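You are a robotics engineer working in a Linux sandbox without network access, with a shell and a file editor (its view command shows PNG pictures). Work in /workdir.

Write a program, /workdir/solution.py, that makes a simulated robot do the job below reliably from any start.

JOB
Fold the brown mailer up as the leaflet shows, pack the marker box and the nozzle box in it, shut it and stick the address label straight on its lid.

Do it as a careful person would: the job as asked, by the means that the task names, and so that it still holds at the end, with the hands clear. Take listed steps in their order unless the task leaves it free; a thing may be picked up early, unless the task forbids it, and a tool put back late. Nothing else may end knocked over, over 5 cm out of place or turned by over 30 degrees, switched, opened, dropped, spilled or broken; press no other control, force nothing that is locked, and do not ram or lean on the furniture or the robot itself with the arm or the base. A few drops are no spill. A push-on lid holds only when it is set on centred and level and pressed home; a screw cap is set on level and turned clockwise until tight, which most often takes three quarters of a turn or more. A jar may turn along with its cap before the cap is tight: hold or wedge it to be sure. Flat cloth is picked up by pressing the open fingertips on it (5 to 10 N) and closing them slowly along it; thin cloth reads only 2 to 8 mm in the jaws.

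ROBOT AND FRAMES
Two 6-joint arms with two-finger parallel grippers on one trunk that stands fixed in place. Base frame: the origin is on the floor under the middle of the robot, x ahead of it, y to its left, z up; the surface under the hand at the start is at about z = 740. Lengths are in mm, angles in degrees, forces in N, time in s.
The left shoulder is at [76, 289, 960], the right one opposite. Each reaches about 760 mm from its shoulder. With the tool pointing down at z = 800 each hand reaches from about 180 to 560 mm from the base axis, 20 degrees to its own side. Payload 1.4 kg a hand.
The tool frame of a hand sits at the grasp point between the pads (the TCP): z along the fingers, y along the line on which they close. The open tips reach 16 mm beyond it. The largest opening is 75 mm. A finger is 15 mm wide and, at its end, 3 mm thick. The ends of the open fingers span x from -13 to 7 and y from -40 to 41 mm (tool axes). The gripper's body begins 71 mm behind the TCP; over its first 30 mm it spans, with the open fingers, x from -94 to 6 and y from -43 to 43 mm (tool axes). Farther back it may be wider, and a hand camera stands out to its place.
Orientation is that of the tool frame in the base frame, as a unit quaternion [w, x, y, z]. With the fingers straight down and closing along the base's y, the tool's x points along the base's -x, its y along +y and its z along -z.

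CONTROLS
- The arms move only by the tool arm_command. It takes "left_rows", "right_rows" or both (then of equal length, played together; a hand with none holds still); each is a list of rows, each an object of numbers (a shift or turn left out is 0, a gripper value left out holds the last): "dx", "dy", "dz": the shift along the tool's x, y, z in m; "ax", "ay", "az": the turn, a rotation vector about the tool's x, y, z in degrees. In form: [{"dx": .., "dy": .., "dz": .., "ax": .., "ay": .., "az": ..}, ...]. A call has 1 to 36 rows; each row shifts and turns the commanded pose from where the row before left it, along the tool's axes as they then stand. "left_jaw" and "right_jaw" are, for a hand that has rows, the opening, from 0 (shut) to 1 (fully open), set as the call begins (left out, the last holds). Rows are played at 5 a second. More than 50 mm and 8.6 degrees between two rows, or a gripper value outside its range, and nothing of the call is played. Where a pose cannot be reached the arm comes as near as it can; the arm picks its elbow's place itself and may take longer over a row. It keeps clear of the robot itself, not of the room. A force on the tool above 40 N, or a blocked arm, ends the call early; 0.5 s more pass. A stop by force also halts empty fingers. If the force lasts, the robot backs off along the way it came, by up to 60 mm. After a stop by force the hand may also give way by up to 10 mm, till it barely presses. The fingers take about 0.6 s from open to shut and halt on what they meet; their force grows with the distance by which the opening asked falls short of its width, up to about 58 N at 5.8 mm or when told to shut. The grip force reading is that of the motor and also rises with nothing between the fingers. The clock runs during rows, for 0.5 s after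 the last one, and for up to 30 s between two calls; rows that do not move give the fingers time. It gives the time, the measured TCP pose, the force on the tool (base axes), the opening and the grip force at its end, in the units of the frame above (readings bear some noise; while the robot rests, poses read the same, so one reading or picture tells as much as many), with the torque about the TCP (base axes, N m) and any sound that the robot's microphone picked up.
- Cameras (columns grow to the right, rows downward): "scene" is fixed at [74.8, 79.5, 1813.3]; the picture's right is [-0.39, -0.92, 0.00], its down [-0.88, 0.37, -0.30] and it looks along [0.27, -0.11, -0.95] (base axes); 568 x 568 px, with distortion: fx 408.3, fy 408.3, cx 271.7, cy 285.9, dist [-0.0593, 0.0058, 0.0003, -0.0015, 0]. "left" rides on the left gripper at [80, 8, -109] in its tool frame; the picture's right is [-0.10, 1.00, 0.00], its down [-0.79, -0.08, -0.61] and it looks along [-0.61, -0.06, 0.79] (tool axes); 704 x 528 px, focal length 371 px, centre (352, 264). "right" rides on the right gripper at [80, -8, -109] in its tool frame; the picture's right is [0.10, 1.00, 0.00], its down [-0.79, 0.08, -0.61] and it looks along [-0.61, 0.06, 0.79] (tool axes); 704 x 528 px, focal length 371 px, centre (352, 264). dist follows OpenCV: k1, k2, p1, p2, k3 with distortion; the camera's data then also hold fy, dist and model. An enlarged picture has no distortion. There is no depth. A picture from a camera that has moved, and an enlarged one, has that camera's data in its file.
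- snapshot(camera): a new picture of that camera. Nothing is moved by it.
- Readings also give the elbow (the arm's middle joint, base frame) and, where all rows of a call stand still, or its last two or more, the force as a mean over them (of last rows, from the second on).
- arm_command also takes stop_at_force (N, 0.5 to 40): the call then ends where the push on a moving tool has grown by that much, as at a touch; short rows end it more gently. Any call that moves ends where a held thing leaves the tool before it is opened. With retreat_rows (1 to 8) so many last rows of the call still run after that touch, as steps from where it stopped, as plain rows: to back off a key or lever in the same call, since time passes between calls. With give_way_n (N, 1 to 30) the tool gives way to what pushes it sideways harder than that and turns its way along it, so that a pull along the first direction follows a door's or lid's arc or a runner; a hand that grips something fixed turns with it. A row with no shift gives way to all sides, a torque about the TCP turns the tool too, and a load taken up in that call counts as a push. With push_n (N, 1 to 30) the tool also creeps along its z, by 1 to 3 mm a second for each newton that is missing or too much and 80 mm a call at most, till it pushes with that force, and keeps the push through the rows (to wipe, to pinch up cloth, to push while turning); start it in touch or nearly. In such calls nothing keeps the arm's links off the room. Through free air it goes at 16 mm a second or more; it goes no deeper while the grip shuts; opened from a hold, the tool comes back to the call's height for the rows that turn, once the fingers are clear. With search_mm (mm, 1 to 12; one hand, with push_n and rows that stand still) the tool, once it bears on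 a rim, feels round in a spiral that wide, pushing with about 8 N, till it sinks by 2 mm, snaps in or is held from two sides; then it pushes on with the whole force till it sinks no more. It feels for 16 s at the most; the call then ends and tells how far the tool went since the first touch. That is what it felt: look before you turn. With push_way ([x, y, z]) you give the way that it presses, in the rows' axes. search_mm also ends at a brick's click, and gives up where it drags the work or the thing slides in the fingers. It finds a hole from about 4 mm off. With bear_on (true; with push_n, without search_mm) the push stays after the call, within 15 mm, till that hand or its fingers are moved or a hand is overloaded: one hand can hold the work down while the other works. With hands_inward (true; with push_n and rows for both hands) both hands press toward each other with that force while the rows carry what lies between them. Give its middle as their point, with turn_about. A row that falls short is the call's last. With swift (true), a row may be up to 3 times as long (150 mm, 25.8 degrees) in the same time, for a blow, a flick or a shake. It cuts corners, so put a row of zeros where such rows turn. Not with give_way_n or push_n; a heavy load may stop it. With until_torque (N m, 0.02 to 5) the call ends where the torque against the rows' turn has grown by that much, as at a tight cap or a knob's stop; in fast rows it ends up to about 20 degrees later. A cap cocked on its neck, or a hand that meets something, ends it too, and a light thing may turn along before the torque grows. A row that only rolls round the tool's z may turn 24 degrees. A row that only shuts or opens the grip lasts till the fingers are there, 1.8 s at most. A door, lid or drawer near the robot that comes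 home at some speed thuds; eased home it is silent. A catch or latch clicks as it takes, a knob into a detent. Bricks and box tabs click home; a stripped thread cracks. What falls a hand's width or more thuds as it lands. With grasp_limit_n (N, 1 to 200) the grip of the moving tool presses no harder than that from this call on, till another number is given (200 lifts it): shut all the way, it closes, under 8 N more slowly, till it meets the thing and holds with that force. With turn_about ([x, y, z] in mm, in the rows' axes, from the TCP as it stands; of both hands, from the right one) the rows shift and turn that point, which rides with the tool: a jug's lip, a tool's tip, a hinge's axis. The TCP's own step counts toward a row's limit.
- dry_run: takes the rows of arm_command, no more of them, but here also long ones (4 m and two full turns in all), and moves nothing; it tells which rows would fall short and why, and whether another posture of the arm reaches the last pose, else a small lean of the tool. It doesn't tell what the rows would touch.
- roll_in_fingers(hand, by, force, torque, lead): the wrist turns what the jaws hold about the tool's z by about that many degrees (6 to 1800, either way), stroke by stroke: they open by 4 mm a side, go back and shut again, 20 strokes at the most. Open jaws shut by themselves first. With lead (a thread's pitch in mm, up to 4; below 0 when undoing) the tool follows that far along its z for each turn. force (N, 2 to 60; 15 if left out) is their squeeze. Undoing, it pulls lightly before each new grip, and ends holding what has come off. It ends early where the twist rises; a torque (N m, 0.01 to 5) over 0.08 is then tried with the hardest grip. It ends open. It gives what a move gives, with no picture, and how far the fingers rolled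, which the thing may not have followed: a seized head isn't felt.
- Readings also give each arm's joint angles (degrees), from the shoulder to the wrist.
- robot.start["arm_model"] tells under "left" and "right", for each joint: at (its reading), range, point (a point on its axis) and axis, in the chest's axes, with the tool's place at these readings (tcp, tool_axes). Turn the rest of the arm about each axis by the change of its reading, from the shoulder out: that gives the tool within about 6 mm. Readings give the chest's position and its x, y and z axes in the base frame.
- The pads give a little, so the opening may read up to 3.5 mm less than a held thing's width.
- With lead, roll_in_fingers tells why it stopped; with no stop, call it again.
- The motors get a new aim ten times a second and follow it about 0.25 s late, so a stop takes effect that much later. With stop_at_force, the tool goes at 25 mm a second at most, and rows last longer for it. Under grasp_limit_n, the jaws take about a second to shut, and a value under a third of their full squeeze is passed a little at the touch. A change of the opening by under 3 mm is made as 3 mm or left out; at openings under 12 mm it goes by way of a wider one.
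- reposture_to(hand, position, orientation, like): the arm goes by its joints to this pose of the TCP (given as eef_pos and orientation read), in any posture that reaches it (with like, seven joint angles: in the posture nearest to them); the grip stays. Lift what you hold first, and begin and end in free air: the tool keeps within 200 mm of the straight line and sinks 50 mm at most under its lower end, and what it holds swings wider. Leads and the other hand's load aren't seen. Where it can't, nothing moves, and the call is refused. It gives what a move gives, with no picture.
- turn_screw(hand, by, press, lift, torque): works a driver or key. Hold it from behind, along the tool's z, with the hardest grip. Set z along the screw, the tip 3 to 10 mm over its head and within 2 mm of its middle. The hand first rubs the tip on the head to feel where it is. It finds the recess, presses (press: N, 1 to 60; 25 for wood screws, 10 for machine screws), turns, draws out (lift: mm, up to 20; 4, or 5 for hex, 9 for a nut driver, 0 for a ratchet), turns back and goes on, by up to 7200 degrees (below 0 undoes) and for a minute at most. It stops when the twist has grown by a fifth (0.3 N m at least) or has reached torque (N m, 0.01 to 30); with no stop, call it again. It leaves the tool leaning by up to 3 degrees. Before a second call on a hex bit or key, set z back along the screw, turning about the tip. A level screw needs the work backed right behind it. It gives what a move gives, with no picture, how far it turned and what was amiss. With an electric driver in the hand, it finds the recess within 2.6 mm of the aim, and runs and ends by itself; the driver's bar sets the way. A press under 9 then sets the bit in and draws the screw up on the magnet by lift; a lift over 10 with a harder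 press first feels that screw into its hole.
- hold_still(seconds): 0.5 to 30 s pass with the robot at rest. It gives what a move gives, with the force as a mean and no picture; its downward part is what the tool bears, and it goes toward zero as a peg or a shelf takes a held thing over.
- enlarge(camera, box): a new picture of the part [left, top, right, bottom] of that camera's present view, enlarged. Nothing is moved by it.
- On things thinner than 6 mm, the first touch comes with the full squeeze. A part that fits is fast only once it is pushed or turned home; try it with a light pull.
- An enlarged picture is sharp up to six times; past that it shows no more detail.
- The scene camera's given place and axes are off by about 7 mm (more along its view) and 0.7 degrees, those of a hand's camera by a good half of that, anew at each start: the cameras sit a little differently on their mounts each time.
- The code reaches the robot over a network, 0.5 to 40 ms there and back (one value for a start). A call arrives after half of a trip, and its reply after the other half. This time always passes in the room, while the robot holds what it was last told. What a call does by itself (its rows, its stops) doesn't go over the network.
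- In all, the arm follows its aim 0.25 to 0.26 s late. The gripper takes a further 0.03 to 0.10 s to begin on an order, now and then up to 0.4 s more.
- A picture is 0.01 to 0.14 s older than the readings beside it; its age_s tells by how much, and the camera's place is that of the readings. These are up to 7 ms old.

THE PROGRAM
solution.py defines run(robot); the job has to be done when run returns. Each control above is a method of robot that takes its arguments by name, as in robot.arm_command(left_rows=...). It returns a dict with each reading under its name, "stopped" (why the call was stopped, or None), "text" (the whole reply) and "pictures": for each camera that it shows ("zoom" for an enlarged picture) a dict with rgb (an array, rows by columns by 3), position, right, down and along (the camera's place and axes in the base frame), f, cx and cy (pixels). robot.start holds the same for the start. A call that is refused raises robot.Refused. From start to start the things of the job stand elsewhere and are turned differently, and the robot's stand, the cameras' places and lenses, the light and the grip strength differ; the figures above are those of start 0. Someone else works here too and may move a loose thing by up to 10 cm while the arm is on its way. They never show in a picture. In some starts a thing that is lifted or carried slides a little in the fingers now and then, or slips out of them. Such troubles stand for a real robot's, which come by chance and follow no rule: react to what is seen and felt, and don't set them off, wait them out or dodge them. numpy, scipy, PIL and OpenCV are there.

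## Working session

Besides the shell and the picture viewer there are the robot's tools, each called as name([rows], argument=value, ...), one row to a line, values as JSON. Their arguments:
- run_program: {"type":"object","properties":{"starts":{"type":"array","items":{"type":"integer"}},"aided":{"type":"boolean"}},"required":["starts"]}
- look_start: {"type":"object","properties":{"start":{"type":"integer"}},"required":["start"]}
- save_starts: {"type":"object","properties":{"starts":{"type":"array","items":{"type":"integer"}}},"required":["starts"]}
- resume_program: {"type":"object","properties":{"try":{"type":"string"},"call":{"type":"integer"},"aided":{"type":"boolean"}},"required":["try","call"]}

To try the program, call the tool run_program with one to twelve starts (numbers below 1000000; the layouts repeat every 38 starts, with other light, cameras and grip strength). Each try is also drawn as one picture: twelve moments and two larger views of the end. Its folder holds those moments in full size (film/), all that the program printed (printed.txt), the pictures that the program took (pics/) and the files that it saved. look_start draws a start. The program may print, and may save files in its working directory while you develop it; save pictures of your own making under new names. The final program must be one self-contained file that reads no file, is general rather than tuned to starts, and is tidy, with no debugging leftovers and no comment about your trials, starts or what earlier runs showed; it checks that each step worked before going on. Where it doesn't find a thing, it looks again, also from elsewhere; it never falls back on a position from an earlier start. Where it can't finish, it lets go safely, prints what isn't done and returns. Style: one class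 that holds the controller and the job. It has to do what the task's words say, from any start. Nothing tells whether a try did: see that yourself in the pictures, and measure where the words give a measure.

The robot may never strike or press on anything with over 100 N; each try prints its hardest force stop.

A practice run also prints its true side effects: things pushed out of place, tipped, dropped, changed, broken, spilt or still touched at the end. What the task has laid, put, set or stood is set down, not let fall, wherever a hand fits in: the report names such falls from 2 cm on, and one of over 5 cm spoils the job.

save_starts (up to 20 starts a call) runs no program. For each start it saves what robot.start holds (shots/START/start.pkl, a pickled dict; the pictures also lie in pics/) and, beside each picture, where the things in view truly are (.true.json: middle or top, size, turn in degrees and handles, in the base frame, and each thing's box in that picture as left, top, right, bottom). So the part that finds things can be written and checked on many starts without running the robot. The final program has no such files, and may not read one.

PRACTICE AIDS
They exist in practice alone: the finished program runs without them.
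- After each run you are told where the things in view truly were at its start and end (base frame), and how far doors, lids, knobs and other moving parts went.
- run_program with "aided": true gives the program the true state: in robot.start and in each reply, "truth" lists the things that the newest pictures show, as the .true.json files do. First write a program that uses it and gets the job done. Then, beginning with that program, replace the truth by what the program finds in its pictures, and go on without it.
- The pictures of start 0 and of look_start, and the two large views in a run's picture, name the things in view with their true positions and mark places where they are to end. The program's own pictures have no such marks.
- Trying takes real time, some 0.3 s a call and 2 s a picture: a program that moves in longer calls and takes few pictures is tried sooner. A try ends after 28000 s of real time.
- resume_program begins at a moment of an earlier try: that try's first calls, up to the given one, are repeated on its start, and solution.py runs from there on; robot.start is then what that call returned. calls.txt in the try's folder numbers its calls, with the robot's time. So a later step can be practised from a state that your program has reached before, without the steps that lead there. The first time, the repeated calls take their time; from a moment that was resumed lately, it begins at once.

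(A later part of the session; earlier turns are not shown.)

run_program(starts=[134,136,137,140,141,142,143,144,147,148,151,166], aided=true)

```text
start 134: the program ran to its end; ended at 1612 s after 877 calls; force stops 0; side effects: none; picture: runs/085_start134/film.png
truly, at the start (base frame, mm): brown mailer middle [431.0, -94.0, 741.0], turned -68.0 degrees; marker box middle [483.0, 335.0, 758.0], turned -48.0 degrees; brown mailer inside top [435.0, -93.0, 743.0], turned -68.0 degrees; nozzle box middle [539.0, 273.0, 758.0], turned -48.0 degrees; address label middle [585.0, -403.0, 815.0], turned -59.0 degrees; brown mailer left inner wall middle [357.0, 88.0, 741.0], turned to 0.0 degrees (shut 90.0, open 0.0); brown mailer left wall top middle [370.0, 56.0, 741.0], turned to 0.0 degrees (shut 90.0, open 0.0); brown mailer left outer wall middle [384.0, 22.0, 741.0], turned to -0.0 degrees (shut 90.0, open 0.0); brown mailer front wall middle [349.0, -128.0, 741.0], turned to 0.0 degrees (shut 90.0, open 0.0); brown mailer left front ear middle [306.0, -21.0, 741.0], turned to -0.0 degrees (shut 90.0, open 0.0); brown mailer left back ear middle [469.0, 45.0, 741.0], turned to 0.0 degrees (shut 90.0, open 0.0); brown mailer right front ear middle [393.0, -234.0, 741.0], turned to -0.0 degrees (shut 90.0, open 0.0); brown mailer right outer wall middle [478.0, -211.0, 741.0], turned to -0.0 degrees (shut 90.0, open 0.0); brown mailer back wall middle [514.0, -61.0, 741.0], turned to -0.0 degrees (shut 90.0, open 0.0); brown mailer left lid wing middle [555.0, 70.0, 741.0], turned to 0.0 degrees (shut 90.0, open 0.0); web order board middle [503.0, 298.0, 744.0], turned -48.0 degrees
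truly, at the end (base frame, mm): address label middle [396.0, -122.0, 806.0], turned -79.0 degrees; brown mailer right front ear middle [376.0, -184.0, 773.0], turned to 89.5 degrees (shut 90.0, open 0.0); brown mailer right wall top middle [407.0, -178.0, 807.0], turned to 88.5 degrees (shut 90.0, open 0.0); web order board middle [503.0, 298.0, 744.0], turned -48.0 degrees; brown mailer right outer wall middle [408.0, -181.0, 774.0], turned to 89.6 degrees (shut 90.0, open 0.0); brown mailer right inner wall middle [406.0, -174.0, 775.0], turned to 90.8 degrees (shut 90.0, open 0.0); brown mailer right lid wing middle [407.0, -169.0, 780.0], turned to 90.2 degrees (shut 90.0, open 0.0); brown mailer front wall middle [334.0, -100.0, 774.0], turned to 89.3 degrees (shut 90.0, open 0.0); brown mailer tuck flap middle [337.0, -99.0, 773.0], turned to 88.3 degrees (shut 90.0, open 0.0); brown mailer lid middle [390.0, -89.0, 804.0], turned to 91.3 degrees (shut 90.0, open 0.0); label feeder middle [620.0, -382.0, 777.0], turned -59.0 degrees; brown mailer back wall middle [445.0, -78.0, 774.0], turned to 91.1 degrees (shut 90.0, open 0.0); brown mailer left wall top middle [373.0, 0.0, 807.0], turned to 84.7 degrees (shut 90.0, open 0.0); brown mailer left outer wall middle [372.0, 3.0, 774.0], turned to 89.6 degrees (shut 90.0, open 0.0); brown mailer left inner wall middle [373.0, -4.0, 775.0], turned to 94.7 degrees (shut 90.0, open 0.0); brown mailer left lid wing middle [375.0, -8.0, 780.0], turned to 89.8 degrees (shut 90.0, open 0.0)
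truly, parts that move: brown mailer left inner wall turns from 90 (shut) to 0 (open) degrees: 0 at the start, 0 to 114.3 on the way, 94.7 at the end; brown mailer left wall top turns from 90 (shut) to 0 (open) degrees: 0 at the start, -0.7 to 88.1 on the way, 84.7 at the end; brown mailer left outer wall turns from 90 (shut) to 0 (open) degrees: -0 at the start, -0.1 to 90.4 on the way, 89.6 at the end; brown mailer front wall turns from 90 (shut) to 0 (open) degrees: 0 at the start, 0 to 137.8 on the way, 89.3 at the end; brown mailer left front ear turns from 90 (shut) to 0 (open) degrees: -0 at the start, -5.9 to 149.7 on the way, 89.5 at the end; brown mailer left back ear turns from 90 (shut) to 0 (open) degrees: 0 at the start, 0 to 148.1 on the way, 89.5 at the end; brown mailer right front ear turns from 90 (shut) to 0 (open) degrees: -0 at the start, -5.9 to 149.7 on the way, 89.5 at the end; brown mailer right outer wall turns from 90 (shut) to 0 (open) degrees: -0 at the start, -1.9 to 90.4 on the way, 89.6 at the end

start 136: the program ran to its end; ended at 1350 s after 817 calls; force stops 0; side effects: none; picture: runs/085_start136/film.png
truly, at the start (base frame, mm): brown mailer middle [467.0, -180.0, 741.0], turned -100.0 degrees; marker box middle [482.0, 166.0, 758.0], turned 81.0 degrees; brown mailer inside top [471.0, -181.0, 743.0], turned -100.0 degrees; nozzle box middle [496.0, 248.0, 758.0], turned 81.0 degrees; address label middle [556.0, -513.0, 815.0], turned -87.0 degrees; brown mailer right front ear middle [362.0, -279.0, 741.0], turned to -0.0 degrees (shut 90.0, open 0.0); brown mailer front wall middle [380.0, -165.0, 741.0], turned to 0.0 degrees (shut 90.0, open 0.0); brown mailer right outer wall middle [446.0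, -304.0, 741.0], turned to -0.0 degrees (shut 90.0, open 0.0); brown mailer right wall top middle [440.0, -340.0, 741.0], turned to 0.0 degrees (shut 90.0, open 0.0); brown mailer right inner wall middle [434.0, -374.0, 741.0], turned to 0.0 degrees (shut 90.0, open 0.0); brown mailer left front ear middle [400.0, -52.0, 741.0], turned to -0.0 degrees (shut 90.0, open 0.0); web order board middle [499.0, 205.0, 744.0], turned 81.0 degrees; brown mailer right back ear middle [535.0, -308.0, 741.0], turned to 0.0 degrees (shut 90.0, open 0.0); brown mailer back wall middle [555.0, -195.0, 741.0], turned to -0.0 degrees (shut 90.0, open 0.0); brown mailer left outer wall middle [488.0, -56.0, 741.0], turned to -0.0 degrees (shut 90.0, open 0.0); brown mailer left wall top middle [494.0, -21.0, 741.0], turned to 0.0 degrees (shut 90.0, open 0.0)
truly, at the end (base frame, mm): address label middle [387.0, -29.0, 806.0], turned -95.0 degrees; brown mailer right wall top middle [379.0, -89.0, 807.0], turned to 89.4 degrees (shut 90.0, open 0.0); web order board middle [499.0, 205.0, 744.0], turned 81.0 degrees; label feeder middle [596.0, -511.0, 777.0], turned -87.0 degrees; brown mailer right outer wall middle [379.0, -92.0, 774.0], turned to 89.6 degrees (shut 90.0, open 0.0); brown mailer right front ear middle [347.0, -86.0, 773.0], turned to 89.5 degrees (shut 90.0, open 0.0); brown mailer left wall top middle [393.0, 91.0, 807.0], turned to 78.2 degrees (shut 90.0, open 0.0); brown mailer right inner wall middle [379.0, -85.0, 775.0], turned to 90.0 degrees (shut 90.0, open 0.0); brown mailer right lid wing middle [381.0, -81.0, 780.0], turned to 89.1 degrees (shut 90.0, open 0.0); brown mailer left outer wall middle [393.0, 94.0, 774.0], turned to 89.7 degrees (shut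 90.0, open 0.0); brown mailer left inner wall middle [392.0, 87.0, 776.0], turned to 101.0 degrees (shut 90.0, open 0.0); brown mailer left lid wing middle [393.0, 83.0, 780.0], turned to 89.1 degrees (shut 90.0, open 0.0); brown mailer lid middle [386.0, 1.0, 804.0], turned to 91.3 degrees (shut 90.0, open 0.0); brown mailer front wall middle [329.0, 6.0, 774.0], turned to 89.3 degrees (shut 90.0, open 0.0); brown mailer tuck flap middle [332.0, 5.0, 773.0], turned to 88.3 degrees (shut 90.0, open 0.0); brown mailer back wall middle [441.0, -3.0, 774.0], turned to 91.1 degrees (shut 90.0, open 0.0)
truly, parts that move: brown mailer right front ear turns from 90 (shut) to 0 (open) degrees: -0 at the start, -3.2 to 150 on the way, 89.5 at the end; brown mailer front wall turns from 90 (shut) to 0 (open) degrees: 0 at the start, 0 to 136.2 on the way, 89.3 at the end; brown mailer right outer wall turns from 90 (shut) to 0 (open) degrees: -0 at the start, -2.2 to 90.4 on the way, 89.6 at the end; brown mailer right wall top turns from 90 (shut) to 0 (open) degrees: 0 at the start, -0.6 to 99.4 on the way, 89.4 at the end; brown mailer right inner wall turns from 90 (shut) to 0 (open) degrees: 0 at the start, 0 to 99.6 on the way, 90 at the end; brown mailer left front ear turns from 90 (shut) to 0 (open) degrees: -0 at the start, -3.2 to 149.8 on the way, 89.5 at the end; brown mailer right back ear turns from 90 (shut) to 0 (open) degrees: 0 at the start, 0 to 149.8 on the way, 89.5 at the end; brown mailer back wall turns from 90 (shut) to 0 (open) degrees: -0 at the start, -0.3 to 91.2 on the way, 91.1 at the end

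start 137: the program ran to its end; ended at 1320 s after 725 calls; force stops 0; side effects: none; picture: runs/085_start137/film.png
truly, at the start (base frame, mm): brown mailer middle [365.0, 56.0, 741.0], turned -93.0 degrees; marker box middle [427.0, 455.0, 758.0], turned -65.0 degrees; brown mailer inside top [369.0, 56.0, 743.0], turned -93.0 degrees; nozzle box middle [463.0, 379.0, 758.0], turned -65.0 degrees; address label middle [530.0, -334.0, 815.0], turned -99.0 degrees; brown mailer right front ear middle [271.0, -53.0, 741.0], turned to -0.0 degrees (shut 90.0, open 0.0); brown mailer left inner wall middle [377.0, 253.0, 741.0], turned to 0.0 degrees (shut 90.0, open 0.0); brown mailer left wall top middle [375.0, 218.0, 741.0], turned to 0.0 degrees (shut 90.0, open 0.0); brown mailer left front ear middle [285.0, 176.0, 741.0], turned to -0.0 degrees (shut 90.0, open 0.0); brown mailer left outer wall middle [373.0, 182.0, 741.0], turned to -0.0 degrees (shut 90.0, open 0.0); brown mailer front wall middle [277.0, 62.0, 741.0], turned to -0.0 degrees (shut 90.0, open 0.0); brown mailer right outer wall middle [358.0, -70.0, 741.0], turned to -0.0 degrees (shut 90.0, open 0.0); brown mailer right wall top middle [355.0, -105.0, 741.0], turned to 0.0 degrees (shut 90.0, open 0.0); brown mailer right inner wall middle [353.0, -140.0, 741.0], turned to 0.0 degrees (shut 90.0, open 0.0); brown mailer left back ear middle [460.0, 166.0, 741.0], turned to 0.0 degrees (shut 90.0, open 0.0); brown mailer right back ear middle [446.0, -64.0, 741.0], turned to 0.0 degrees (shut 90.0, open 0.0)
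truly, at the end (base frame, mm): brown mailer middle [370.0, -33.0, 741.0], turned -96.0 degrees; address label middle [370.0, -59.0, 806.0], turned -96.0 degrees; brown mailer right wall top middle [360.0, -123.0, 807.0], turned to 88.4 degrees (shut 90.0, open 0.0); brown mailer right front ear middle [328.0, -119.0, 773.0], turned to 89.5 degrees (shut 90.0, open 0.0); brown mailer right outer wall middle [359.0, -126.0, 774.0], turned to 89.6 degrees (shut 90.0, open 0.0); brown mailer right inner wall middle [360.0, -119.0, 775.0], turned to 90.9 degrees (shut 90.0, open 0.0); brown mailer right lid wing middle [362.0, -115.0, 780.0], turned to 89.9 degrees (shut 90.0, open 0.0); label feeder middle [570.0, -341.0, 777.0], turned -99.0 degrees; web order board middle [436.0, 413.0, 744.0], turned -65.0 degrees; brown mailer lid middle [370.0, -33.0, 804.0], turned to 91.3 degrees (shut 90.0, open 0.0); brown mailer front wall middle [313.0, -27.0, 774.0], turned to 89.3 degrees (shut 90.0, open 0.0); brown mailer tuck flap middle [316.0, -27.0, 773.0], turned to 88.3 degrees (shut 90.0, open 0.0); brown mailer back wall middle [425.0, -39.0, 774.0], turned to 91.1 degrees (shut 90.0, open 0.0)
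truly, parts that move: brown mailer right front ear turns from 90 (shut) to 0 (open) degrees: -0 at the start, -8 to 149.7 on the way, 89.5 at the end; brown mailer left inner wall turns from 90 (shut) to 0 (open) degrees: 0 at the start, 0 to 109.6 on the way, 93.2 at the end; brown mailer left wall top turns from 90 (shut) to 0 (open) degrees: 0 at the start, -0.7 to 89.1 on the way, 86.1 at the end; brown mailer left front ear turns from 90 (shut) to 0 (open) degrees: -0 at the start, -8 to 149.2 on the way, 89.5 at the end; brown mailer left outer wall turns from 90 (shut) to 0 (open) degrees: -0 at the start, -2 to 90.4 on the way, 89.6 at the end; brown mailer front wall turns from 90 (shut) to 0 (open) degrees: -0 at the start, -0 to 138.8 on the way, 89.3 at the end; brown mailer right outer wall turns from 90 (shut) to 0 (open) degrees: -0 at the start, -0.4 to 90.4 on the way, 89.6 at the end; brown mailer right wall top turns from 90 (shut) to 0 (open) degrees: 0 at the start, -0.7 to 98.7 on the way, 88.4 at the end

start 140: the program ran to its end; ended at 1311 s after 777 calls; force stops 0; side effects: none; picture: runs/085_start140/film.png
truly, at the start (base frame, mm): brown mailer middle [473.0, -37.0, 741.0], turned -119.0 degrees; marker box middle [506.0, 414.0, 758.0], turned -91.0 degrees; brown mailer inside top [477.0, -39.0, 743.0], turned -119.0 degrees; nozzle box middle [505.0, 330.0, 758.0], turned -91.0 degrees; address label middle [534.0, -321.0, 815.0], turned -103.0 degrees; brown mailer right front ear middle [341.0, -96.0, 741.0], turned to -0.0 degrees (shut 90.0, open 0.0); brown mailer right wall top middle [396.0, -179.0, 741.0], turned to 0.0 degrees (shut 90.0, open 0.0); brown mailer front wall middle [396.0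, 5.0, 741.0], turned to 0.0 degrees (shut 90.0, open 0.0); brown mailer right outer wall middle [413.0, -148.0, 741.0], turned to -0.0 degrees (shut 90.0, open 0.0); brown mailer right inner wall middle [379.0, -210.0, 741.0], turned to 0.0 degrees (shut 90.0, open 0.0); web order board middle [495.0, 373.0, 744.0], turned -91.0 degrees; brown mailer right back ear middle [495.0, -180.0, 741.0], turned to 0.0 degrees (shut 90.0, open 0.0); brown mailer left front ear middle [452.0, 106.0, 741.0], turned to -0.0 degrees (shut 90.0, open 0.0); brown mailer back wall middle [552.0, -80.0, 741.0], turned to -0.0 degrees (shut 90.0, open 0.0); brown mailer left outer wall middle [534.0, 73.0, 741.0], turned to -0.0 degrees (shut 90.0, open 0.0); brown mailer right lid wing middle [577.0, -215.0, 741.0], turned to 0.0 degrees (shut 90.0, open 0.0)
truly, at the end (base frame, mm): brown mailer middle [371.0, -15.0, 741.0], turned -94.0 degrees; address label middle [373.0, -40.0, 806.0], turned -95.0 degrees; web order board middle [495.0, 373.0, 744.0], turned -91.0 degrees; brown mailer right wall top middle [365.0, -105.0, 807.0], turned to 89.4 degrees (shut 90.0, open 0.0); label feeder middle [574.0, -330.0, 777.0], turned -103.0 degrees; brown mailer right outer wall middle [365.0, -108.0, 774.0], turned to 89.6 degrees (shut 90.0, open 0.0); brown mailer right front ear middle [333.0, -103.0, 773.0], turned to 89.5 degrees (shut 90.0, open 0.0); brown mailer right inner wall middle [365.0, -101.0, 775.0], turned to 90.0 degrees (shut 90.0, open 0.0); brown mailer right lid wing middle [367.0, -96.0, 780.0], turned to 92.5 degrees (shut 90.0, open 0.0); brown mailer left wall top middle [377.0, 75.0, 807.0], turned to 79.0 degrees (shut 90.0, open 0.0); brown mailer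 left front ear middle [346.0, 77.0, 773.0], turned to 89.5 degrees (shut 90.0, open 0.0); brown mailer left outer wall middle [377.0, 78.0, 774.0], turned to 89.7 degrees (shut 90.0, open 0.0); brown mailer left inner wall middle [377.0, 71.0, 776.0], turned to 100.2 degrees (shut 90.0, open 0.0); brown mailer left lid wing middle [378.0, 67.0, 780.0], turned to 89.1 degrees (shut 90.0, open 0.0); brown mailer lid middle [371.0, -15.0, 804.0], turned to 91.3 degrees (shut 90.0, open 0.0); brown mailer front wall middle [314.0, -11.0, 774.0], turned to 89.3 degrees (shut 90.0, open 0.0)
truly, parts that move: brown mailer right front ear turns from 90 (shut) to 0 (open) degrees: -0 at the start, -4.5 to 149.4 on the way, 89.5 at the end; brown mailer right wall top turns from 90 (shut) to 0 (open) degrees: 0 at the start, -0.8 to 98.4 on the way, 89.4 at the end; brown mailer front wall turns from 90 (shut) to 0 (open) degrees: 0 at the start, 0 to 137 on the way, 89.3 at the end; brown mailer right outer wall turns from 90 (shut) to 0 (open) degrees: -0 at the start, -1.9 to 90.4 on the way, 89.6 at the end; brown mailer right inner wall turns from 90 (shut) to 0 (open) degrees: 0 at the start, 0 to 98.1 on the way, 90 at the end; brown mailer right back ear turns from 90 (shut) to 0 (open) degrees: 0 at the start, 0 to 150.8 on the way, 89.5 at the end; brown mailer left front ear turns from 90 (shut) to 0 (open) degrees: -0 at the start, -4.5 to 150 on the way, 89.5 at the end; brown mailer back wall turns from 90 (shut) to 0 (open) degrees: -0 at the start, -0.5 to 91.2 on the way, 91.1 at the end

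start 141: the program ran to its end; ended at 1250 s after 723 calls; force stops 0; side effects: none; picture: runs/085_start141/film.png
truly, at the start (base frame, mm): brown mailer middle [443.0, -13.0, 741.0], turned -119.0 degrees; marker box middle [489.0, 385.0, 758.0], turned 118.0 degrees; brown mailer inside top [446.0, -15.0, 743.0], turned -119.0 degrees; nozzle box middle [451.0, 459.0, 758.0], turned 118.0 degrees; address label middle [561.0, -268.0, 815.0], turned -129.0 degrees; brown mailer right front ear middle [310.0, -70.0, 741.0], turned to -0.0 degrees (shut 90.0, open 0.0); brown mailer right outer wall middle [381.0, -123.0, 741.0], turned to -0.0 degrees (shut 90.0, open 0.0); brown mailer right wall top middle [364.0, -154.0, 741.0], turned to 0.0 degrees (shut 90.0, open 0.0); brown mailer right inner wall middle [346.0, -185.0, 741.0], turned to 0.0 degrees (shut 90.0, open 0.0); brown mailer front wall middle [365.0, 30.0, 741.0], turned to 0.0 degrees (shut 90.0, open 0.0); brown mailer right back ear middle [463.0, -156.0, 741.0], turned to 0.0 degrees (shut 90.0, open 0.0); brown mailer left front ear middle [423.0, 130.0, 741.0], turned to -0.0 degrees (shut 90.0, open 0.0); brown mailer back wall middle [521.0, -57.0, 741.0], turned to -0.0 degrees (shut 90.0, open 0.0); brown mailer right lid wing middle [545.0, -192.0, 741.0], turned to 0.0 degrees (shut 90.0, open 0.0); brown mailer left outer wall middle [504.0, 97.0, 741.0], turned to -0.0 degrees (shut 90.0, open 0.0); brown mailer left wall top middle [522.0, 128.0, 741.0], turned to 0.0 degrees (shut 90.0, open 0.0)
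truly, at the end (base frame, mm): brown mailer middle [390.0, -179.0, 741.0], turned -92.0 degrees; marker box middle [386.0, -178.0, 753.0], turned -2.0 degrees; brown mailer inside top [394.0, -179.0, 743.0], turned -92.0 degrees; nozzle box middle [451.0, 459.0, 758.0], turned 118.0 degrees; address label middle [561.0, -268.0, 815.0], turned -129.0 degrees; brown mailer right lid wing middle [444.0, -287.0, 862.0], turned to 0.9 degrees (shut 90.0, open 0.0); brown mailer right wall top middle [387.0, -269.0, 807.0], turned to 88.2 degrees (shut 90.0, open 0.0); brown mailer right outer wall middle [386.0, -272.0, 774.0], turned to 89.6 degrees (shut 90.0, open 0.0); brown mailer right inner wall middle [387.0, -265.0, 775.0], turned to 91.2 degrees (shut 90.0, open 0.0); web order board middle [479.0, 426.0, 744.0], turned 118.0 degrees; brown mailer tuck flap middle [450.0, -181.0, 945.0], turned to -0.2 degrees (shut 90.0, open 0.0); brown mailer front wall middle [334.0, -177.0, 774.0], turned to 90.0 degrees (shut 90.0, open 0.0); brown mailer lid middle [448.0, -181.0, 861.0], turned to -0.6 degrees (shut 90.0, open 0.0); brown mailer back wall middle [447.0, -181.0, 774.0], turned to 89.5 degrees (shut 90.0, open 0.0); brown mailer left wall top middle [393.0, -89.0, 807.0], turned to 86.2 degrees (shut 90.0, open 0.0); label feeder middle [592.0, -293.0, 777.0], turned -129.0 degrees
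truly, parts that move: brown mailer right front ear turns from 90 (shut) to 0 (open) degrees: -0 at the start, -6 to 149.8 on the way, 89.5 at the end; brown mailer right outer wall turns from 90 (shut) to 0 (open) degrees: -0 at the start, -0.5 to 90.4 on the way, 89.6 at the end; brown mailer right wall top turns from 90 (shut) to 0 (open) degrees: 0 at the start, -0.7 to 98.4 on the way, 88.2 at the end; brown mailer right inner wall turns from 90 (shut) to 0 (open) degrees: 0 at the start, 0 to 108.2 on the way, 91.2 at the end; brown mailer front wall turns from 90 (shut) to 0 (open) degrees: 0 at the start, 0 to 137.9 on the way, 90 at the end; brown mailer right back ear turns from 90 (shut) to 0 (open) degrees: 0 at the start, 0 to 149.5 on the way, 89.5 at the end; brown mailer left front ear turns from 90 (shut) to 0 (open) degrees: -0 at the start, -6 to 149.8 on the way, 89.5 at the end; brown mailer back wall turns from 90 (shut) to 0 (open) degrees: -0 at the start, -0.3 to 89.5 on the way, 89.5 at the end

start 142: the program ran to its end; ended at 1253 s after 755 calls; force stops 1, the hardest at 40 N; side effects: none; picture: runs/085_start142/film.png
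truly, at the start (base frame, mm): brown mailer middle [367.0, 80.0, 741.0], turned -109.0 degrees; marker box middle [422.0, 478.0, 758.0], turned 22.0 degrees; brown mailer inside top [371.0, 79.0, 743.0], turned -109.0 degrees; nozzle box middle [500.0, 510.0, 758.0], turned 22.0 degrees; address label middle [430.0, -309.0, 815.0], turned -80.0 degrees; brown mailer right front ear middle [246.0, 1.0, 741.0], turned to -0.0 degrees (shut 90.0, open 0.0); brown mailer right outer wall middle [325.0, -39.0, 741.0], turned to -0.0 degrees (shut 90.0, open 0.0); brown mailer right wall top middle [313.0, -72.0, 741.0], turned to 0.0 degrees (shut 90.0, open 0.0); brown mailer right inner wall middle [302.0, -106.0, 741.0], turned to 0.0 degrees (shut 90.0, open 0.0); brown mailer front wall middle [283.0, 110.0, 741.0], turned to 0.0 degrees (shut 90.0, open 0.0); brown mailer right back ear middle [411.0, -57.0, 741.0], turned to 0.0 degrees (shut 90.0, open 0.0); brown mailer back wall middle [451.0, 51.0, 741.0], turned to -0.0 degrees (shut 90.0, open 0.0); brown mailer right lid wing middle [498.0, -78.0, 741.0], turned to 0.0 degrees (shut 90.0, open 0.0); brown mailer left front ear middle [322.0, 218.0, 741.0], turned to -0.0 degrees (shut 90.0, open 0.0); brown mailer left outer wall middle [409.0, 199.0, 741.0], turned to -0.0 degrees (shut 90.0, open 0.0); brown mailer lid middle [533.0, 22.0, 741.0], turned to -0.0 degrees (shut 90.0, open 0.0)
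truly, at the end (base frame, mm): brown mailer middle [373.0, 7.0, 741.0], turned -91.0 degrees; address label middle [374.0, -23.0, 806.0], turned -91.0 degrees; label feeder middle [470.0, -302.0, 777.0], turned -80.0 degrees; web order board middle [465.0, 485.0, 744.0], turned 23.0 degrees; brown mailer right wall top middle [371.0, -83.0, 807.0], turned to 90.0 degrees (shut 90.0, open 0.0); brown mailer left wall top middle [374.0, 98.0, 807.0], turned to 85.5 degrees (shut 90.0, open 0.0); brown mailer right outer wall middle [371.0, -86.0, 774.0], turned to 89.6 degrees (shut 90.0, open 0.0); brown mailer left front ear middle [342.0, 98.0, 773.0], turned to 89.5 degrees (shut 90.0, open 0.0); brown mailer right inner wall middle [371.0, -79.0, 775.0], turned to 89.4 degrees (shut 90.0, open 0.0); brown mailer left outer wall middle [374.0, 101.0, 774.0], turned to 89.6 degrees (shut 90.0, open 0.0); brown mailer left inner wall middle [374.0, 94.0, 775.0], turned to 93.9 degrees (shut 90.0, open 0.0); brown mailer left lid wing middle [375.0, 89.0, 780.0], turned to 91.1 degrees (shut 90.0, open 0.0); brown mailer lid middle [373.0, 7.0, 804.0], turned to 91.4 degrees (shut 90.0, open 0.0); web order leaflet middle [695.0, 420.0, 873.0], turned -90.0 degrees; brown mailer front wall middle [316.0, 8.0, 774.0], turned to 89.3 degrees (shut 90.0, open 0.0); brown mailer tuck flap middle [319.0, 8.0, 773.0], turned to 88.2 degrees (shut 90.0, open 0.0)
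truly, parts that move: brown mailer right front ear turns from 90 (shut) to 0 (open) degrees: -0 at the start, -3.7 to 149.4 on the way, 89.5 at the end; brown mailer right outer wall turns from 90 (shut) to 0 (open) degrees: -0 at the start, -0.7 to 90.4 on the way, 89.6 at the end; brown mailer right wall top turns from 90 (shut) to 0 (open) degrees: 0 at the start, -0.3 to 99.2 on the way, 90 at the end; brown mailer right inner wall turns from 90 (shut) to 0 (open) degrees: 0 at the start, 0 to 104.8 on the way, 89.4 at the end; brown mailer front wall turns from 90 (shut) to 0 (open) degrees: 0 at the start, 0 to 136.6 on the way, 89.3 at the end; brown mailer right back ear turns from 90 (shut) to 0 (open) degrees: 0 at the start, 0 to 143 on the way, 89.5 at the end; brown mailer back wall turns from 90 (shut) to 0 (open) degrees: -0 at the start, -0.3 to 91.2 on the way, 91 at the end; brown mailer right lid wing turns from 90 (shut) to 0 (open) degrees: 0 at the start, 0 to 150.1 on the way, 89.4 at the end

start 143: the program ran to its end; ended at 1314 s after 777 calls; force stops 1, the hardest at 40 N; side effects: none; picture: runs/085_start143/film.png
truly, at the start (base frame, mm): brown mailer middle [370.0, -145.0, 741.0], turned -105.0 degrees; marker box middle [306.0, 312.0, 758.0], turned -76.0 degrees; brown mailer inside top [374.0, -146.0, 743.0], turned -105.0 degrees; nozzle box middle [327.0, 231.0, 758.0], turned -76.0 degrees; address label middle [440.0, -448.0, 815.0], turned -90.0 degrees; brown mailer right outer wall middle [338.0, -267.0, 741.0], turned to -0.0 degrees (shut 90.0, open 0.0); brown mailer right back ear middle [425.0, -279.0, 741.0], turned to 0.0 degrees (shut 90.0, open 0.0); brown mailer right wall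 top middle [328.0, -302.0, 741.0], turned to 0.0 degrees (shut 90.0, open 0.0); brown mailer left front ear middle [314.0, -11.0, 741.0], turned to -0.0 degrees (shut 90.0, open 0.0); brown mailer back wall middle [456.0, -168.0, 741.0], turned to -0.0 degrees (shut 90.0, open 0.0); brown mailer left inner wall middle [420.0, 46.0, 741.0], turned to 0.0 degrees (shut 90.0, open 0.0); brown mailer left wall top middle [411.0, 11.0, 741.0], turned to 0.0 degrees (shut 90.0, open 0.0); brown mailer right front ear middle [256.0, -234.0, 741.0], turned to -0.0 degrees (shut 90.0, open 0.0); brown mailer right inner wall middle [319.0, -336.0, 741.0], turned to 0.0 degrees (shut 90.0, open 0.0); brown mailer left outer wall middle [402.0, -23.0, 741.0], turned to -0.0 degrees (shut 90.0, open 0.0); brown mailer front wall middle [284.0, -122.0, 741.0], turned to 0.0 degrees (shut 90.0, open 0.0)
truly, at the end (base frame, mm): brown mailer middle [370.0, -28.0, 741.0], turned -93.0 degrees; address label middle [369.0, -53.0, 806.0], turned -93.0 degrees; web order board middle [307.0, 269.0, 744.0], turned -76.0 degrees; label feeder middle [481.0, -448.0, 777.0], turned -90.0 degrees; brown mailer right wall top middle [366.0, -118.0, 807.0], turned to 90.0 degrees (shut 90.0, open 0.0); brown mailer right front ear middle [334.0, -116.0, 773.0], turned to 89.5 degrees (shut 90.0, open 0.0); brown mailer right outer wall middle [366.0, -121.0, 774.0], turned to 89.6 degrees (shut 90.0, open 0.0); brown mailer right inner wall middle [366.0, -114.0, 775.0], turned to 89.3 degrees (shut 90.0, open 0.0); brown mailer right lid wing middle [367.0, -109.0, 780.0], turned to 91.1 degrees (shut 90.0, open 0.0); brown mailer left wall top middle [374.0, 62.0, 807.0], turned to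 86.6 degrees (shut 90.0, open 0.0); brown mailer left front ear middle [342.0, 64.0, 773.0], turned to 89.5 degrees (shut 90.0, open 0.0); brown mailer left outer wall middle [374.0, 66.0, 774.0], turned to 89.6 degrees (shut 90.0, open 0.0); brown mailer left inner wall middle [374.0, 58.0, 775.0], turned to 92.7 degrees (shut 90.0, open 0.0); brown mailer lid middle [370.0, -28.0, 804.0], turned to 91.4 degrees (shut 90.0, open 0.0); brown mailer left lid wing middle [375.0, 54.0, 780.0], turned to 89.3 degrees (shut 90.0, open 0.0); brown mailer front wall middle [313.0, -25.0, 774.0], turned to 89.3 degrees (shut 90.0, open 0.0)
truly, parts that move: brown mailer right outer wall turns from 90 (shut) to 0 (open) degrees: -0 at the start, -0.2 to 90.4 on the way, 89.6 at the end; brown mailer right back ear turns from 90 (shut) to 0 (open) degrees: 0 at the start, -0.1 to 152.1 on the way, 89.5 at the end; brown mailer right wall top turns from 90 (shut) to 0 (open) degrees: 0 at the start, -0.7 to 99 on the way, 90 at the end; brown mailer left front ear turns from 90 (shut) to 0 (open) degrees: -0 at the start, -12.2 to 149.5 on the way, 89.5 at the end; brown mailer back wall turns from 90 (shut) to 0 (open) degrees: -0 at the start, -0.3 to 91.2 on the way, 91.1 at the end; brown mailer left inner wall turns from 90 (shut) to 0 (open) degrees: 0 at the start, 0 to 109.9 on the way, 92.7 at the end; brown mailer left wall top turns from 90 (shut) to 0 (open) degrees: 0 at the start, -0.8 to 91.8 on the way, 86.6 at the end; brown mailer right front ear turns from 90 (shut) to 0 (open) degrees: -0 at the start, -12.2 to 150.1 on the way, 89.5 at the end

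start 144: the program ran to its end; ended at 1381 s after 727 calls; force stops 0; side effects: none; picture: runs/085_start144/film.png
truly, at the start (base frame, mm): brown mailer middle [356.0, -171.0, 741.0], turned -113.0 degrees; marker box middle [347.0, 242.0, 758.0], turned 48.0 degrees; brown mailer inside top [359.0, -172.0, 743.0], turned -113.0 degrees; nozzle box middle [403.0, 304.0, 758.0], turned 48.0 degrees; address label middle [375.0, -500.0, 815.0], turned -66.0 degrees; brown mailer left front ear middle [319.0, -31.0, 741.0], turned to -0.0 degrees (shut 90.0, open 0.0); brown mailer left wall top middle [418.0, -22.0, 741.0], turned to 0.0 degrees (shut 90.0, open 0.0); brown mailer left inner wall middle [432.0, 11.0, 741.0], turned to 0.0 degrees (shut 90.0, open 0.0); brown mailer left outer wall middle [404.0, -55.0, 741.0], turned to -0.0 degrees (shut 90.0, open 0.0); brown mailer front wall middle [274.0, -137.0, 741.0], turned to 0.0 degrees (shut 90.0, open 0.0); brown mailer right front ear middle [230.0, -243.0, 741.0], turned to -0.0 degrees (shut 90.0, open 0.0); brown mailer right outer wall middle [307.0, -287.0, 741.0], turned to -0.0 degrees (shut 90.0, open 0.0); brown mailer back wall middle [438.0, -205.0, 741.0], turned to -0.0 degrees (shut 90.0, open 0.0); brown mailer right wall top middle [293.0, -320.0, 741.0], turned to 0.0 degrees (shut 90.0, open 0.0); web order board middle [383.0, 266.0, 744.0], turned 48.0 degrees; brown mailer right back ear middle [392.0, -311.0, 741.0], turned to 0.0 degrees (shut 90.0, open 0.0)
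truly, at the end (base frame, mm): brown mailer middle [385.0, -34.0, 741.0], turned -82.0 degrees; address label middle [388.0, -56.0, 806.0], turned -82.0 degrees; label feeder middle [412.0, -483.0, 777.0], turned -66.0 degrees; brown mailer right wall top middle [397.0, -123.0, 807.0], turned to 90.2 degrees (shut 90.0, open 0.0); brown mailer right front ear middle [366.0, -127.0, 773.0], turned to 89.5 degrees (shut 90.0, open 0.0); brown mailer right outer wall middle [398.0, -126.0, 774.0], turned to 89.6 degrees (shut 90.0, open 0.0); brown mailer right inner wall middle [397.0, -119.0, 775.0], turned to 89.2 degrees (shut 90.0, open 0.0); brown mailer right lid wing middle [397.0, -114.0, 780.0], turned to 90.4 degrees (shut 90.0, open 0.0); brown mailer front wall middle [329.0, -41.0, 774.0], turned to 89.3 degrees (shut 90.0, open 0.0); brown mailer tuck flap middle [332.0, -41.0, 773.0], turned to 88.3 degrees (shut 90.0, open 0.0); brown mailer lid middle [385.0, -33.0, 804.0], turned to 91.3 degrees (shut 90.0, open 0.0); brown mailer back wall middle [440.0, -26.0, 774.0], turned to 91.1 degrees (shut 90.0, open 0.0); web order board middle [383.0, 266.0, 744.0], turned 48.0 degrees
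truly, parts that move: brown mailer left front ear turns from 90 (shut) to 0 (open) degrees: -0 at the start, -7.5 to 149.4 on the way, 89.5 at the end; brown mailer left wall top turns from 90 (shut) to 0 (open) degrees: 0 at the start, -0.7 to 88.6 on the way, 86.6 at the end; brown mailer left inner wall turns from 90 (shut) to 0 (open) degrees: 0 at the start, 0 to 110.3 on the way, 92.7 at the end; brown mailer left outer wall turns from 90 (shut) to 0 (open) degrees: -0 at the start, -0.7 to 90.4 on the way, 89.6 at the end; brown mailer front wall turns from 90 (shut) to 0 (open) degrees: 0 at the start, 0 to 138.6 on the way, 89.3 at the end; brown mailer right front ear turns from 90 (shut) to 0 (open) degrees: -0 at the start, -7.5 to 150.2 on the way, 89.5 at the end; brown mailer right outer wall turns from 90 (shut) to 0 (open) degrees: -0 at the start, -0.3 to 90.4 on the way, 89.6 at the end; brown mailer back wall turns from 90 (shut) to 0 (open) degrees: -0 at the start, -0.6 to 91.2 on the way, 91.1 at the end

start 147: the program ran to its end; ended at 1413 s after 833 calls; force stops 0; side effects: none; picture: runs/085_start147/film.png
truly, at the start (base frame, mm): brown mailer middle [430.0, -177.0, 741.0], turned -100.0 degrees; marker box middle [430.0, 357.0, 758.0], turned -109.0 degrees; brown mailer inside top [434.0, -178.0, 743.0], turned -100.0 degrees; nozzle box middle [403.0, 278.0, 758.0], turned -109.0 degrees; address label middle [534.0, -420.0, 815.0], turned -86.0 degrees; brown mailer right front ear middle [324.0, -276.0, 741.0], turned to -0.0 degrees (shut 90.0, open 0.0); brown mailer front wall middle [343.0, -162.0, 741.0], turned to 0.0 degrees (shut 90.0, open 0.0); brown mailer right outer wall middle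 [409.0, -301.0, 741.0], turned to -0.0 degrees (shut 90.0, open 0.0); brown mailer right wall top middle [403.0, -337.0, 741.0], turned to 0.0 degrees (shut 90.0, open 0.0); brown mailer left front ear middle [363.0, -49.0, 741.0], turned to -0.0 degrees (shut 90.0, open 0.0); brown mailer right inner wall middle [397.0, -371.0, 741.0], turned to 0.0 degrees (shut 90.0, open 0.0); brown mailer right back ear middle [497.0, -305.0, 741.0], turned to 0.0 degrees (shut 90.0, open 0.0); brown mailer back wall middle [518.0, -192.0, 741.0], turned to -0.0 degrees (shut 90.0, open 0.0); brown mailer left inner wall middle [463.0, 17.0, 741.0], turned to 0.0 degrees (shut 90.0, open 0.0); brown mailer left wall top middle [457.0, -17.0, 741.0], turned to 0.0 degrees (shut 90.0, open 0.0); brown mailer left outer wall middle [451.0, -53.0, 741.0], turned to -0.0 degrees (shut 90.0, open 0.0)
truly, at the end (base frame, mm): brown mailer middle [371.0, 8.0, 741.0], turned -95.0 degrees; address label middle [370.0, -19.0, 806.0], turned -95.0 degrees; web order board middle [407.0, 321.0, 744.0], turned -109.0 degrees; label feeder middle [574.0, -418.0, 777.0], turned -86.0 degrees; brown mailer right wall top middle [363.0, -82.0, 807.0], turned to 89.4 degrees (shut 90.0, open 0.0); brown mailer left wall top middle [378.0, 98.0, 807.0], turned to 78.5 degrees (shut 90.0, open 0.0); brown mailer right outer wall middle [363.0, -85.0, 774.0], turned to 89.6 degrees (shut 90.0, open 0.0); brown mailer left front ear middle [346.0, 100.0, 773.0], turned to 89.5 degrees (shut 90.0, open 0.0); brown mailer right front ear middle [332.0, -79.0, 773.0], turned to 89.5 degrees (shut 90.0, open 0.0); brown mailer right inner wall middle [364.0, -78.0, 775.0], turned to 90.0 degrees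 (shut 90.0, open 0.0); brown mailer left outer wall middle [378.0, 101.0, 774.0], turned to 89.7 degrees (shut 90.0, open 0.0); brown mailer right lid wing middle [365.0, -74.0, 780.0], turned to 89.4 degrees (shut 90.0, open 0.0); brown mailer left inner wall middle [377.0, 94.0, 776.0], turned to 100.7 degrees (shut 90.0, open 0.0); brown mailer left lid wing middle [378.0, 90.0, 780.0], turned to 89.1 degrees (shut 90.0, open 0.0); brown mailer lid middle [371.0, 8.0, 804.0], turned to 91.3 degrees (shut 90.0, open 0.0); brown mailer front wall middle [314.0, 12.0, 774.0], turned to 89.2 degrees (shut 90.0, open 0.0)
truly, parts that move: brown mailer right front ear turns from 90 (shut) to 0 (open) degrees: -0 at the start, -4.7 to 150.1 on the way, 89.5 at the end; brown mailer front wall turns from 90 (shut) to 0 (open) degrees: 0 at the start, 0 to 137.1 on the way, 89.2 at the end; brown mailer right outer wall turns from 90 (shut) to 0 (open) degrees: -0 at the start, -2.3 to 90.4 on the way, 89.6 at the end; brown mailer right wall top turns from 90 (shut) to 0 (open) degrees: 0 at the start, -0.7 to 98.2 on the way, 89.4 at the end; brown mailer left front ear turns from 90 (shut) to 0 (open) degrees: -0 at the start, -4.7 to 149.3 on the way, 89.5 at the end; brown mailer right inner wall turns from 90 (shut) to 0 (open) degrees: 0 at the start, 0 to 109.8 on the way, 90 at the end; brown mailer right back ear turns from 90 (shut) to 0 (open) degrees: 0 at the start, 0 to 148.9 on the way, 89.5 at the end; brown mailer back wall turns from 90 (shut) to 0 (open) degrees: -0 at the start, -0.3 to 91.2 on the way, 91.1 at the end

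start 148: the program ran to its end; ended at 1318 s after 792 calls; force stops 0; side effects: none; picture: runs/085_start148/film.png
truly, at the start (base frame, mm): brown mailer middle [376.0, -113.0, 741.0], turned -96.0 degrees; marker box middle [476.0, 280.0, 758.0], turned 138.0 degrees; brown mailer inside top [380.0, -114.0, 743.0], turned -96.0 degrees; nozzle box middle [413.0, 336.0, 758.0], turned 138.0 degrees; address label middle [436.0, -479.0, 815.0], turned -107.0 degrees; brown mailer right outer wall middle [362.0, -239.0, 741.0], turned to -0.0 degrees (shut 90.0, open 0.0); brown mailer left front ear middle [301.0, 11.0, 741.0], turned to -0.0 degrees (shut 90.0, open 0.0); brown mailer left inner wall middle [397.0, 83.0, 741.0], turned to 0.0 degrees (shut 90.0, open 0.0); brown mailer left wall top middle [393.0, 48.0, 741.0], turned to 0.0 degrees (shut 90.0, open 0.0); brown mailer right front ear middle [276.0, -218.0, 741.0], turned to -0.0 degrees (shut 90.0, open 0.0); brown mailer left outer wall middle [389.0, 12.0, 741.0], turned to -0.0 degrees (shut 90.0, open 0.0); brown mailer right wall top middle [358.0, -274.0, 741.0], turned to 0.0 degrees (shut 90.0, open 0.0); brown mailer front wall middle [287.0, -104.0, 741.0], turned to 0.0 degrees (shut 90.0, open 0.0); brown mailer right back ear middle [450.0, -237.0, 741.0], turned to 0.0 degrees (shut 90.0, open 0.0); brown mailer back wall middle [464.0, -123.0, 741.0], turned to -0.0 degrees (shut 90.0, open 0.0); brown mailer right inner wall middle [354.0, -309.0, 741.0], turned to 0.0 degrees (shut 90.0, open 0.0)
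truly, at the end (base frame, mm): brown mailer middle [380.0, 4.0, 741.0], turned -94.0 degrees; address label middle [380.0, -20.0, 806.0], turned -96.0 degrees; label feeder middle [475.0, -491.0, 777.0], turned -107.0 degrees; web order board middle [451.0, 316.0, 744.0], turned 138.0 degrees; brown mailer right wall top middle [373.0, -86.0, 807.0], turned to 89.7 degrees (shut 90.0, open 0.0); brown mailer left wall top middle [387.0, 94.0, 807.0], turned to 78.7 degrees (shut 90.0, open 0.0); brown mailer right outer wall middle [373.0, -89.0, 774.0], turned to 89.6 degrees (shut 90.0, open 0.0); brown mailer right front ear middle [341.0, -83.0, 773.0], turned to 89.5 degrees (shut 90.0, open 0.0); brown mailer left front ear middle [355.0, 96.0, 773.0], turned to 89.5 degrees (shut 90.0, open 0.0); brown mailer right inner wall middle [373.0, -82.0, 775.0], turned to 89.7 degrees (shut 90.0, open 0.0); brown mailer left outer wall middle [387.0, 97.0, 774.0], turned to 89.7 degrees (shut 90.0, open 0.0); brown mailer right lid wing middle [375.0, -78.0, 780.0], turned to 90.6 degrees (shut 90.0, open 0.0); brown mailer left inner wall middle [387.0, 90.0, 776.0], turned to 100.6 degrees (shut 90.0, open 0.0); brown mailer left lid wing middle [387.0, 85.0, 780.0], turned to 90.8 degrees (shut 90.0, open 0.0); brown mailer lid middle [380.0, 4.0, 804.0], turned to 91.3 degrees (shut 90.0, open 0.0); brown mailer front wall middle [323.0, 8.0, 774.0], turned to 89.3 degrees (shut 90.0, open 0.0)
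truly, parts that move: brown mailer right outer wall turns from 90 (shut) to 0 (open) degrees: -0 at the start, -0.1 to 90.4 on the way, 89.6 at the end; brown mailer left front ear turns from 90 (shut) to 0 (open) degrees: -0 at the start, -6.9 to 149.4 on the way, 89.5 at the end; brown mailer left inner wall turns from 90 (shut) to 0 (open) degrees: 0 at the start, 0 to 121.3 on the way, 100.6 at the end; brown mailer left wall top turns from 90 (shut) to 0 (open) degrees: 0 at the start, -0.6 to 84 on the way, 78.7 at the end; brown mailer right front ear turns from 90 (shut) to 0 (open) degrees: -0 at the start, -6.9 to 149.7 on the way, 89.5 at the end; brown mailer left outer wall turns from 90 (shut) to 0 (open) degrees: -0 at the start, -0.1 to 90.4 on the way, 89.7 at the end; brown mailer right wall top turns from 90 (shut) to 0 (open) degrees: 0 at the start, -0.9 to 99.3 on the way, 89.7 at the end; brown mailer front wall turns from 90 (shut) to 0 (open) degrees: 0 at the start, 0 to 138.3 on the way, 89.3 at the end

start 151: the program ran to its end; ended at 1384 s after 804 calls; force stops 1, the hardest at 40 N; side effects: none; picture: runs/085_start151/film.png
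truly, at the start (base frame, mm): brown mailer middle [380.0, -65.0, 741.0], turned -96.0 degrees; marker box middle [403.0, 277.0, 758.0], turned 83.0 degrees; brown mailer inside top [384.0, -65.0, 743.0], turned -96.0 degrees; nozzle box middle [413.0, 360.0, 758.0], turned 83.0 degrees; address label middle [536.0, -386.0, 815.0], turned -66.0 degrees; brown mailer right outer wall middle [367.0, -190.0, 741.0], turned to -0.0 degrees (shut 90.0, open 0.0); brown mailer right wall top middle [363.0, -226.0, 741.0], turned to 0.0 degrees (shut 90.0, open 0.0); brown mailer left front ear middle [304.0, 59.0, 741.0], turned to -0.0 degrees (shut 90.0, open 0.0); brown mailer right front ear middle [281.0, -170.0, 741.0], turned to -0.0 degrees (shut 90.0, open 0.0); brown mailer left inner wall middle [400.0, 131.0, 741.0], turned to 0.0 degrees (shut 90.0, open 0.0); brown mailer left wall top middle [396.0, 96.0, 741.0], turned to 0.0 degrees (shut 90.0, open 0.0); brown mailer right inner wall middle [360.0, -261.0, 741.0], turned to 0.0 degrees (shut 90.0, open 0.0); brown mailer left outer wall middle [393.0, 61.0, 741.0], turned to -0.0 degrees (shut 90.0, open 0.0); brown mailer right back ear middle [455.0, -188.0, 741.0], turned to 0.0 degrees (shut 90.0, open 0.0); brown mailer front wall middle [292.0, -56.0, 741.0], turned to 0.0 degrees (shut 90.0, open 0.0); brown mailer back wall middle [469.0, -74.0, 741.0], turned to -0.0 degrees (shut 90.0, open 0.0)
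truly, at the end (base frame, mm): brown mailer middle [381.0, -65.0, 741.0], turned -83.0 degrees; address label middle [385.0, -87.0, 806.0], turned -84.0 degrees; web order board middle [418.0, 317.0, 744.0], turned 83.0 degrees; brown mailer right wall top middle [391.0, -155.0, 807.0], turned to 86.9 degrees (shut 90.0, open 0.0); brown mailer right outer wall middle [392.0, -158.0, 774.0], turned to 89.6 degrees (shut 90.0, open 0.0); brown mailer right inner wall middle [391.0, -151.0, 775.0], turned to 92.5 degrees (shut 90.0, open 0.0); brown mailer right lid wing middle [392.0, -147.0, 780.0], turned to 89.1 degrees (shut 90.0, open 0.0); label feeder middle [573.0, -370.0, 777.0], turned -66.0 degrees; web order leaflet middle [656.0, 339.0, 873.0], turned -93.0 degrees; brown mailer front wall middle [325.0, -72.0, 774.0], turned to 89.3 degrees (shut 90.0, open 0.0); brown mailer tuck flap middle [328.0, -71.0, 773.0], turned to 88.3 degrees (shut 90.0, open 0.0); brown mailer lid middle [381.0, -65.0, 804.0], turned to 91.3 degrees (shut 90.0, open 0.0); brown mailer left wall top middle [371.0, 24.0, 807.0], turned to 88.9 degrees (shut 90.0, open 0.0); brown mailer left outer wall middle [370.0, 28.0, 774.0], turned to 89.6 degrees (shut 90.0, open 0.0); brown mailer left inner wall middle [371.0, 21.0, 775.0], turned to 90.5 degrees (shut 90.0, open 0.0); brown mailer left lid wing middle [373.0, 16.0, 780.0], turned to 90.0 degrees (shut 90.0, open 0.0)
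truly, parts that move: brown mailer right outer wall turns from 90 (shut) to 0 (open) degrees: -0 at the start, -1.9 to 90.4 on the way, 89.6 at the end; brown mailer right wall top turns from 90 (shut) to 0 (open) degrees: 0 at the start, -0.7 to 89 on the way, 86.9 at the end; brown mailer left front ear turns from 90 (shut) to 0 (open) degrees: -0 at the start, -8.9 to 149.6 on the way, 89.5 at the end; brown mailer right front ear turns from 90 (shut) to 0 (open) degrees: -0 at the start, -8.9 to 149.9 on the way, 89.5 at the end; brown mailer left inner wall turns from 90 (shut) to 0 (open) degrees: 0 at the start, 0 to 109 on the way, 90.5 at the end; brown mailer left wall top turns from 90 (shut) to 0 (open) degrees: 0 at the start, -0.6 to 98.3 on the way, 88.9 at the end; brown mailer right inner wall turns from 90 (shut) to 0 (open) degrees: 0 at the start, 0 to 111.1 on the way, 92.5 at the end; brown mailer left outer wall turns from 90 (shut) to 0 (open) degrees: -0 at the start, -1.6 to 90.4 on the way, 89.6 at the end

start 166: the program ran to its end; ended at 615 s after 409 calls; force stops 0; side effects: none; picture: runs/085_start166/film.png
truly, at the start (base frame, mm): brown mailer middle [368.0, -129.0, 741.0], turned -77.0 degrees; marker box middle [398.0, 247.0, 758.0], turned 77.0 degrees; brown mailer inside top [371.0, -128.0, 743.0], turned -77.0 degrees; nozzle box middle [418.0, 328.0, 758.0], turned 77.0 degrees; address label middle [495.0, -453.0, 815.0], turned -75.0 degrees; brown mailer left inner wall middle [322.0, 63.0, 741.0], turned to 0.0 degrees (shut 90.0, open 0.0); brown mailer right front ear middle [309.0, -261.0, 741.0], turned to -0.0 degrees (shut 90.0, open 0.0); brown mailer left wall top middle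 [330.0, 29.0, 741.0], turned to 0.0 degrees (shut 90.0, open 0.0); brown mailer right outer wall middle [397.0, -251.0, 741.0], turned to -0.0 degrees (shut 90.0, open 0.0); brown mailer front wall middle [281.0, -149.0, 741.0], turned to 0.0 degrees (shut 90.0, open 0.0); brown mailer right wall top middle [405.0, -286.0, 741.0], turned to 0.0 degrees (shut 90.0, open 0.0); brown mailer left outer wall middle [338.0, -6.0, 741.0], turned to -0.0 degrees (shut 90.0, open 0.0); brown mailer right inner wall middle [413.0, -321.0, 741.0], turned to 0.0 degrees (shut 90.0, open 0.0); brown mailer left back ear middle [426.0, 3.0, 741.0], turned to 0.0 degrees (shut 90.0, open 0.0); brown mailer left front ear middle [256.0, -37.0, 741.0], turned to -0.0 degrees (shut 90.0, open 0.0); brown mailer right back ear middle [480.0, -220.0, 741.0], turned to 0.0 degrees (shut 90.0, open 0.0)
truly, at the end (base frame, mm): brown mailer middle [432.0, -134.0, 742.0], turned -82.0 degrees; marker box middle [398.0, 247.0, 758.0], turned 77.0 degrees; brown mailer inside top [435.0, -134.0, 743.0], turned -82.0 degrees; nozzle box middle [418.0, 328.0, 758.0], turned 77.0 degrees; address label middle [495.0, -453.0, 815.0], turned -75.0 degrees; brown mailer right front ear middle [388.0, -257.0, 772.0], turned to 1.2 degrees (shut 90.0, open 0.0); web order board middle [418.0, 285.0, 744.0], turned 77.0 degrees; brown mailer right inner wall middle [459.0, -329.0, 742.0], turned to -0.0 degrees (shut 90.0, open 0.0); brown mailer right wall top middle [454.0, -294.0, 742.0], turned to 0.3 degrees (shut 90.0, open 0.0); brown mailer right outer wall middle [449.0, -259.0, 742.0], turned to 0.4 degrees (shut 90.0, open 0.0); label feeder middle [534.0, -442.0, 777.0], turned -75.0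 degrees; brown mailer front wall middle [371.0, -143.0, 773.0], turned to 81.5 degrees (shut 90.0, open 0.0); brown mailer right back ear middle [531.0, -211.0, 767.0], turned to 90.5 degrees (shut 90.0, open 0.0); web order leaflet middle [654.0, 279.0, 873.0], turned -89.0 degrees; brown mailer left inner wall middle [404.0, 61.0, 742.0], turned to 0.5 degrees (shut 90.0, open 0.0); brown mailer left front ear middle [354.0, -29.0, 772.0], turned to -0.9 degrees (shut 90.0, open 0.0)
truly, parts that move: brown mailer left inner wall turns from 90 (shut) to 0 (open) degrees: 0 at the start, 0 to 1 on the way, 0.5 at the end; brown mailer right front ear turns from 90 (shut) to 0 (open) degrees: -0 at the start, -6.9 to 3.5 on the way, 1.2 at the end; brown mailer left wall top turns from 90 (shut) to 0 (open) degrees: 0 at the start, -0.7 to 0.7 on the way, -0.2 at the end; brown mailer right outer wall turns from 90 (shut) to 0 (open) degrees: -0 at the start, -0 to 0.7 on the way, 0.4 at the end; brown mailer front wall turns from 90 (shut) to 0 (open) degrees: 0 at the start, 0 to 138.3 on the way, 81.5 at the end; brown mailer right wall top turns from 90 (shut) to 0 (open) degrees: 0 at the start, 0 to 0.3 on the way, 0.3 at the end; brown mailer left outer wall turns from 90 (shut) to 0 (open) degrees: -0 at the start, -1.6 to 1.7 on the way, -0.1 at the end; brown mailer right inner wall turns from 90 (shut) to 0 (open) degrees: 0 at the start, 0 to 0 on the way, -0 at the end
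```

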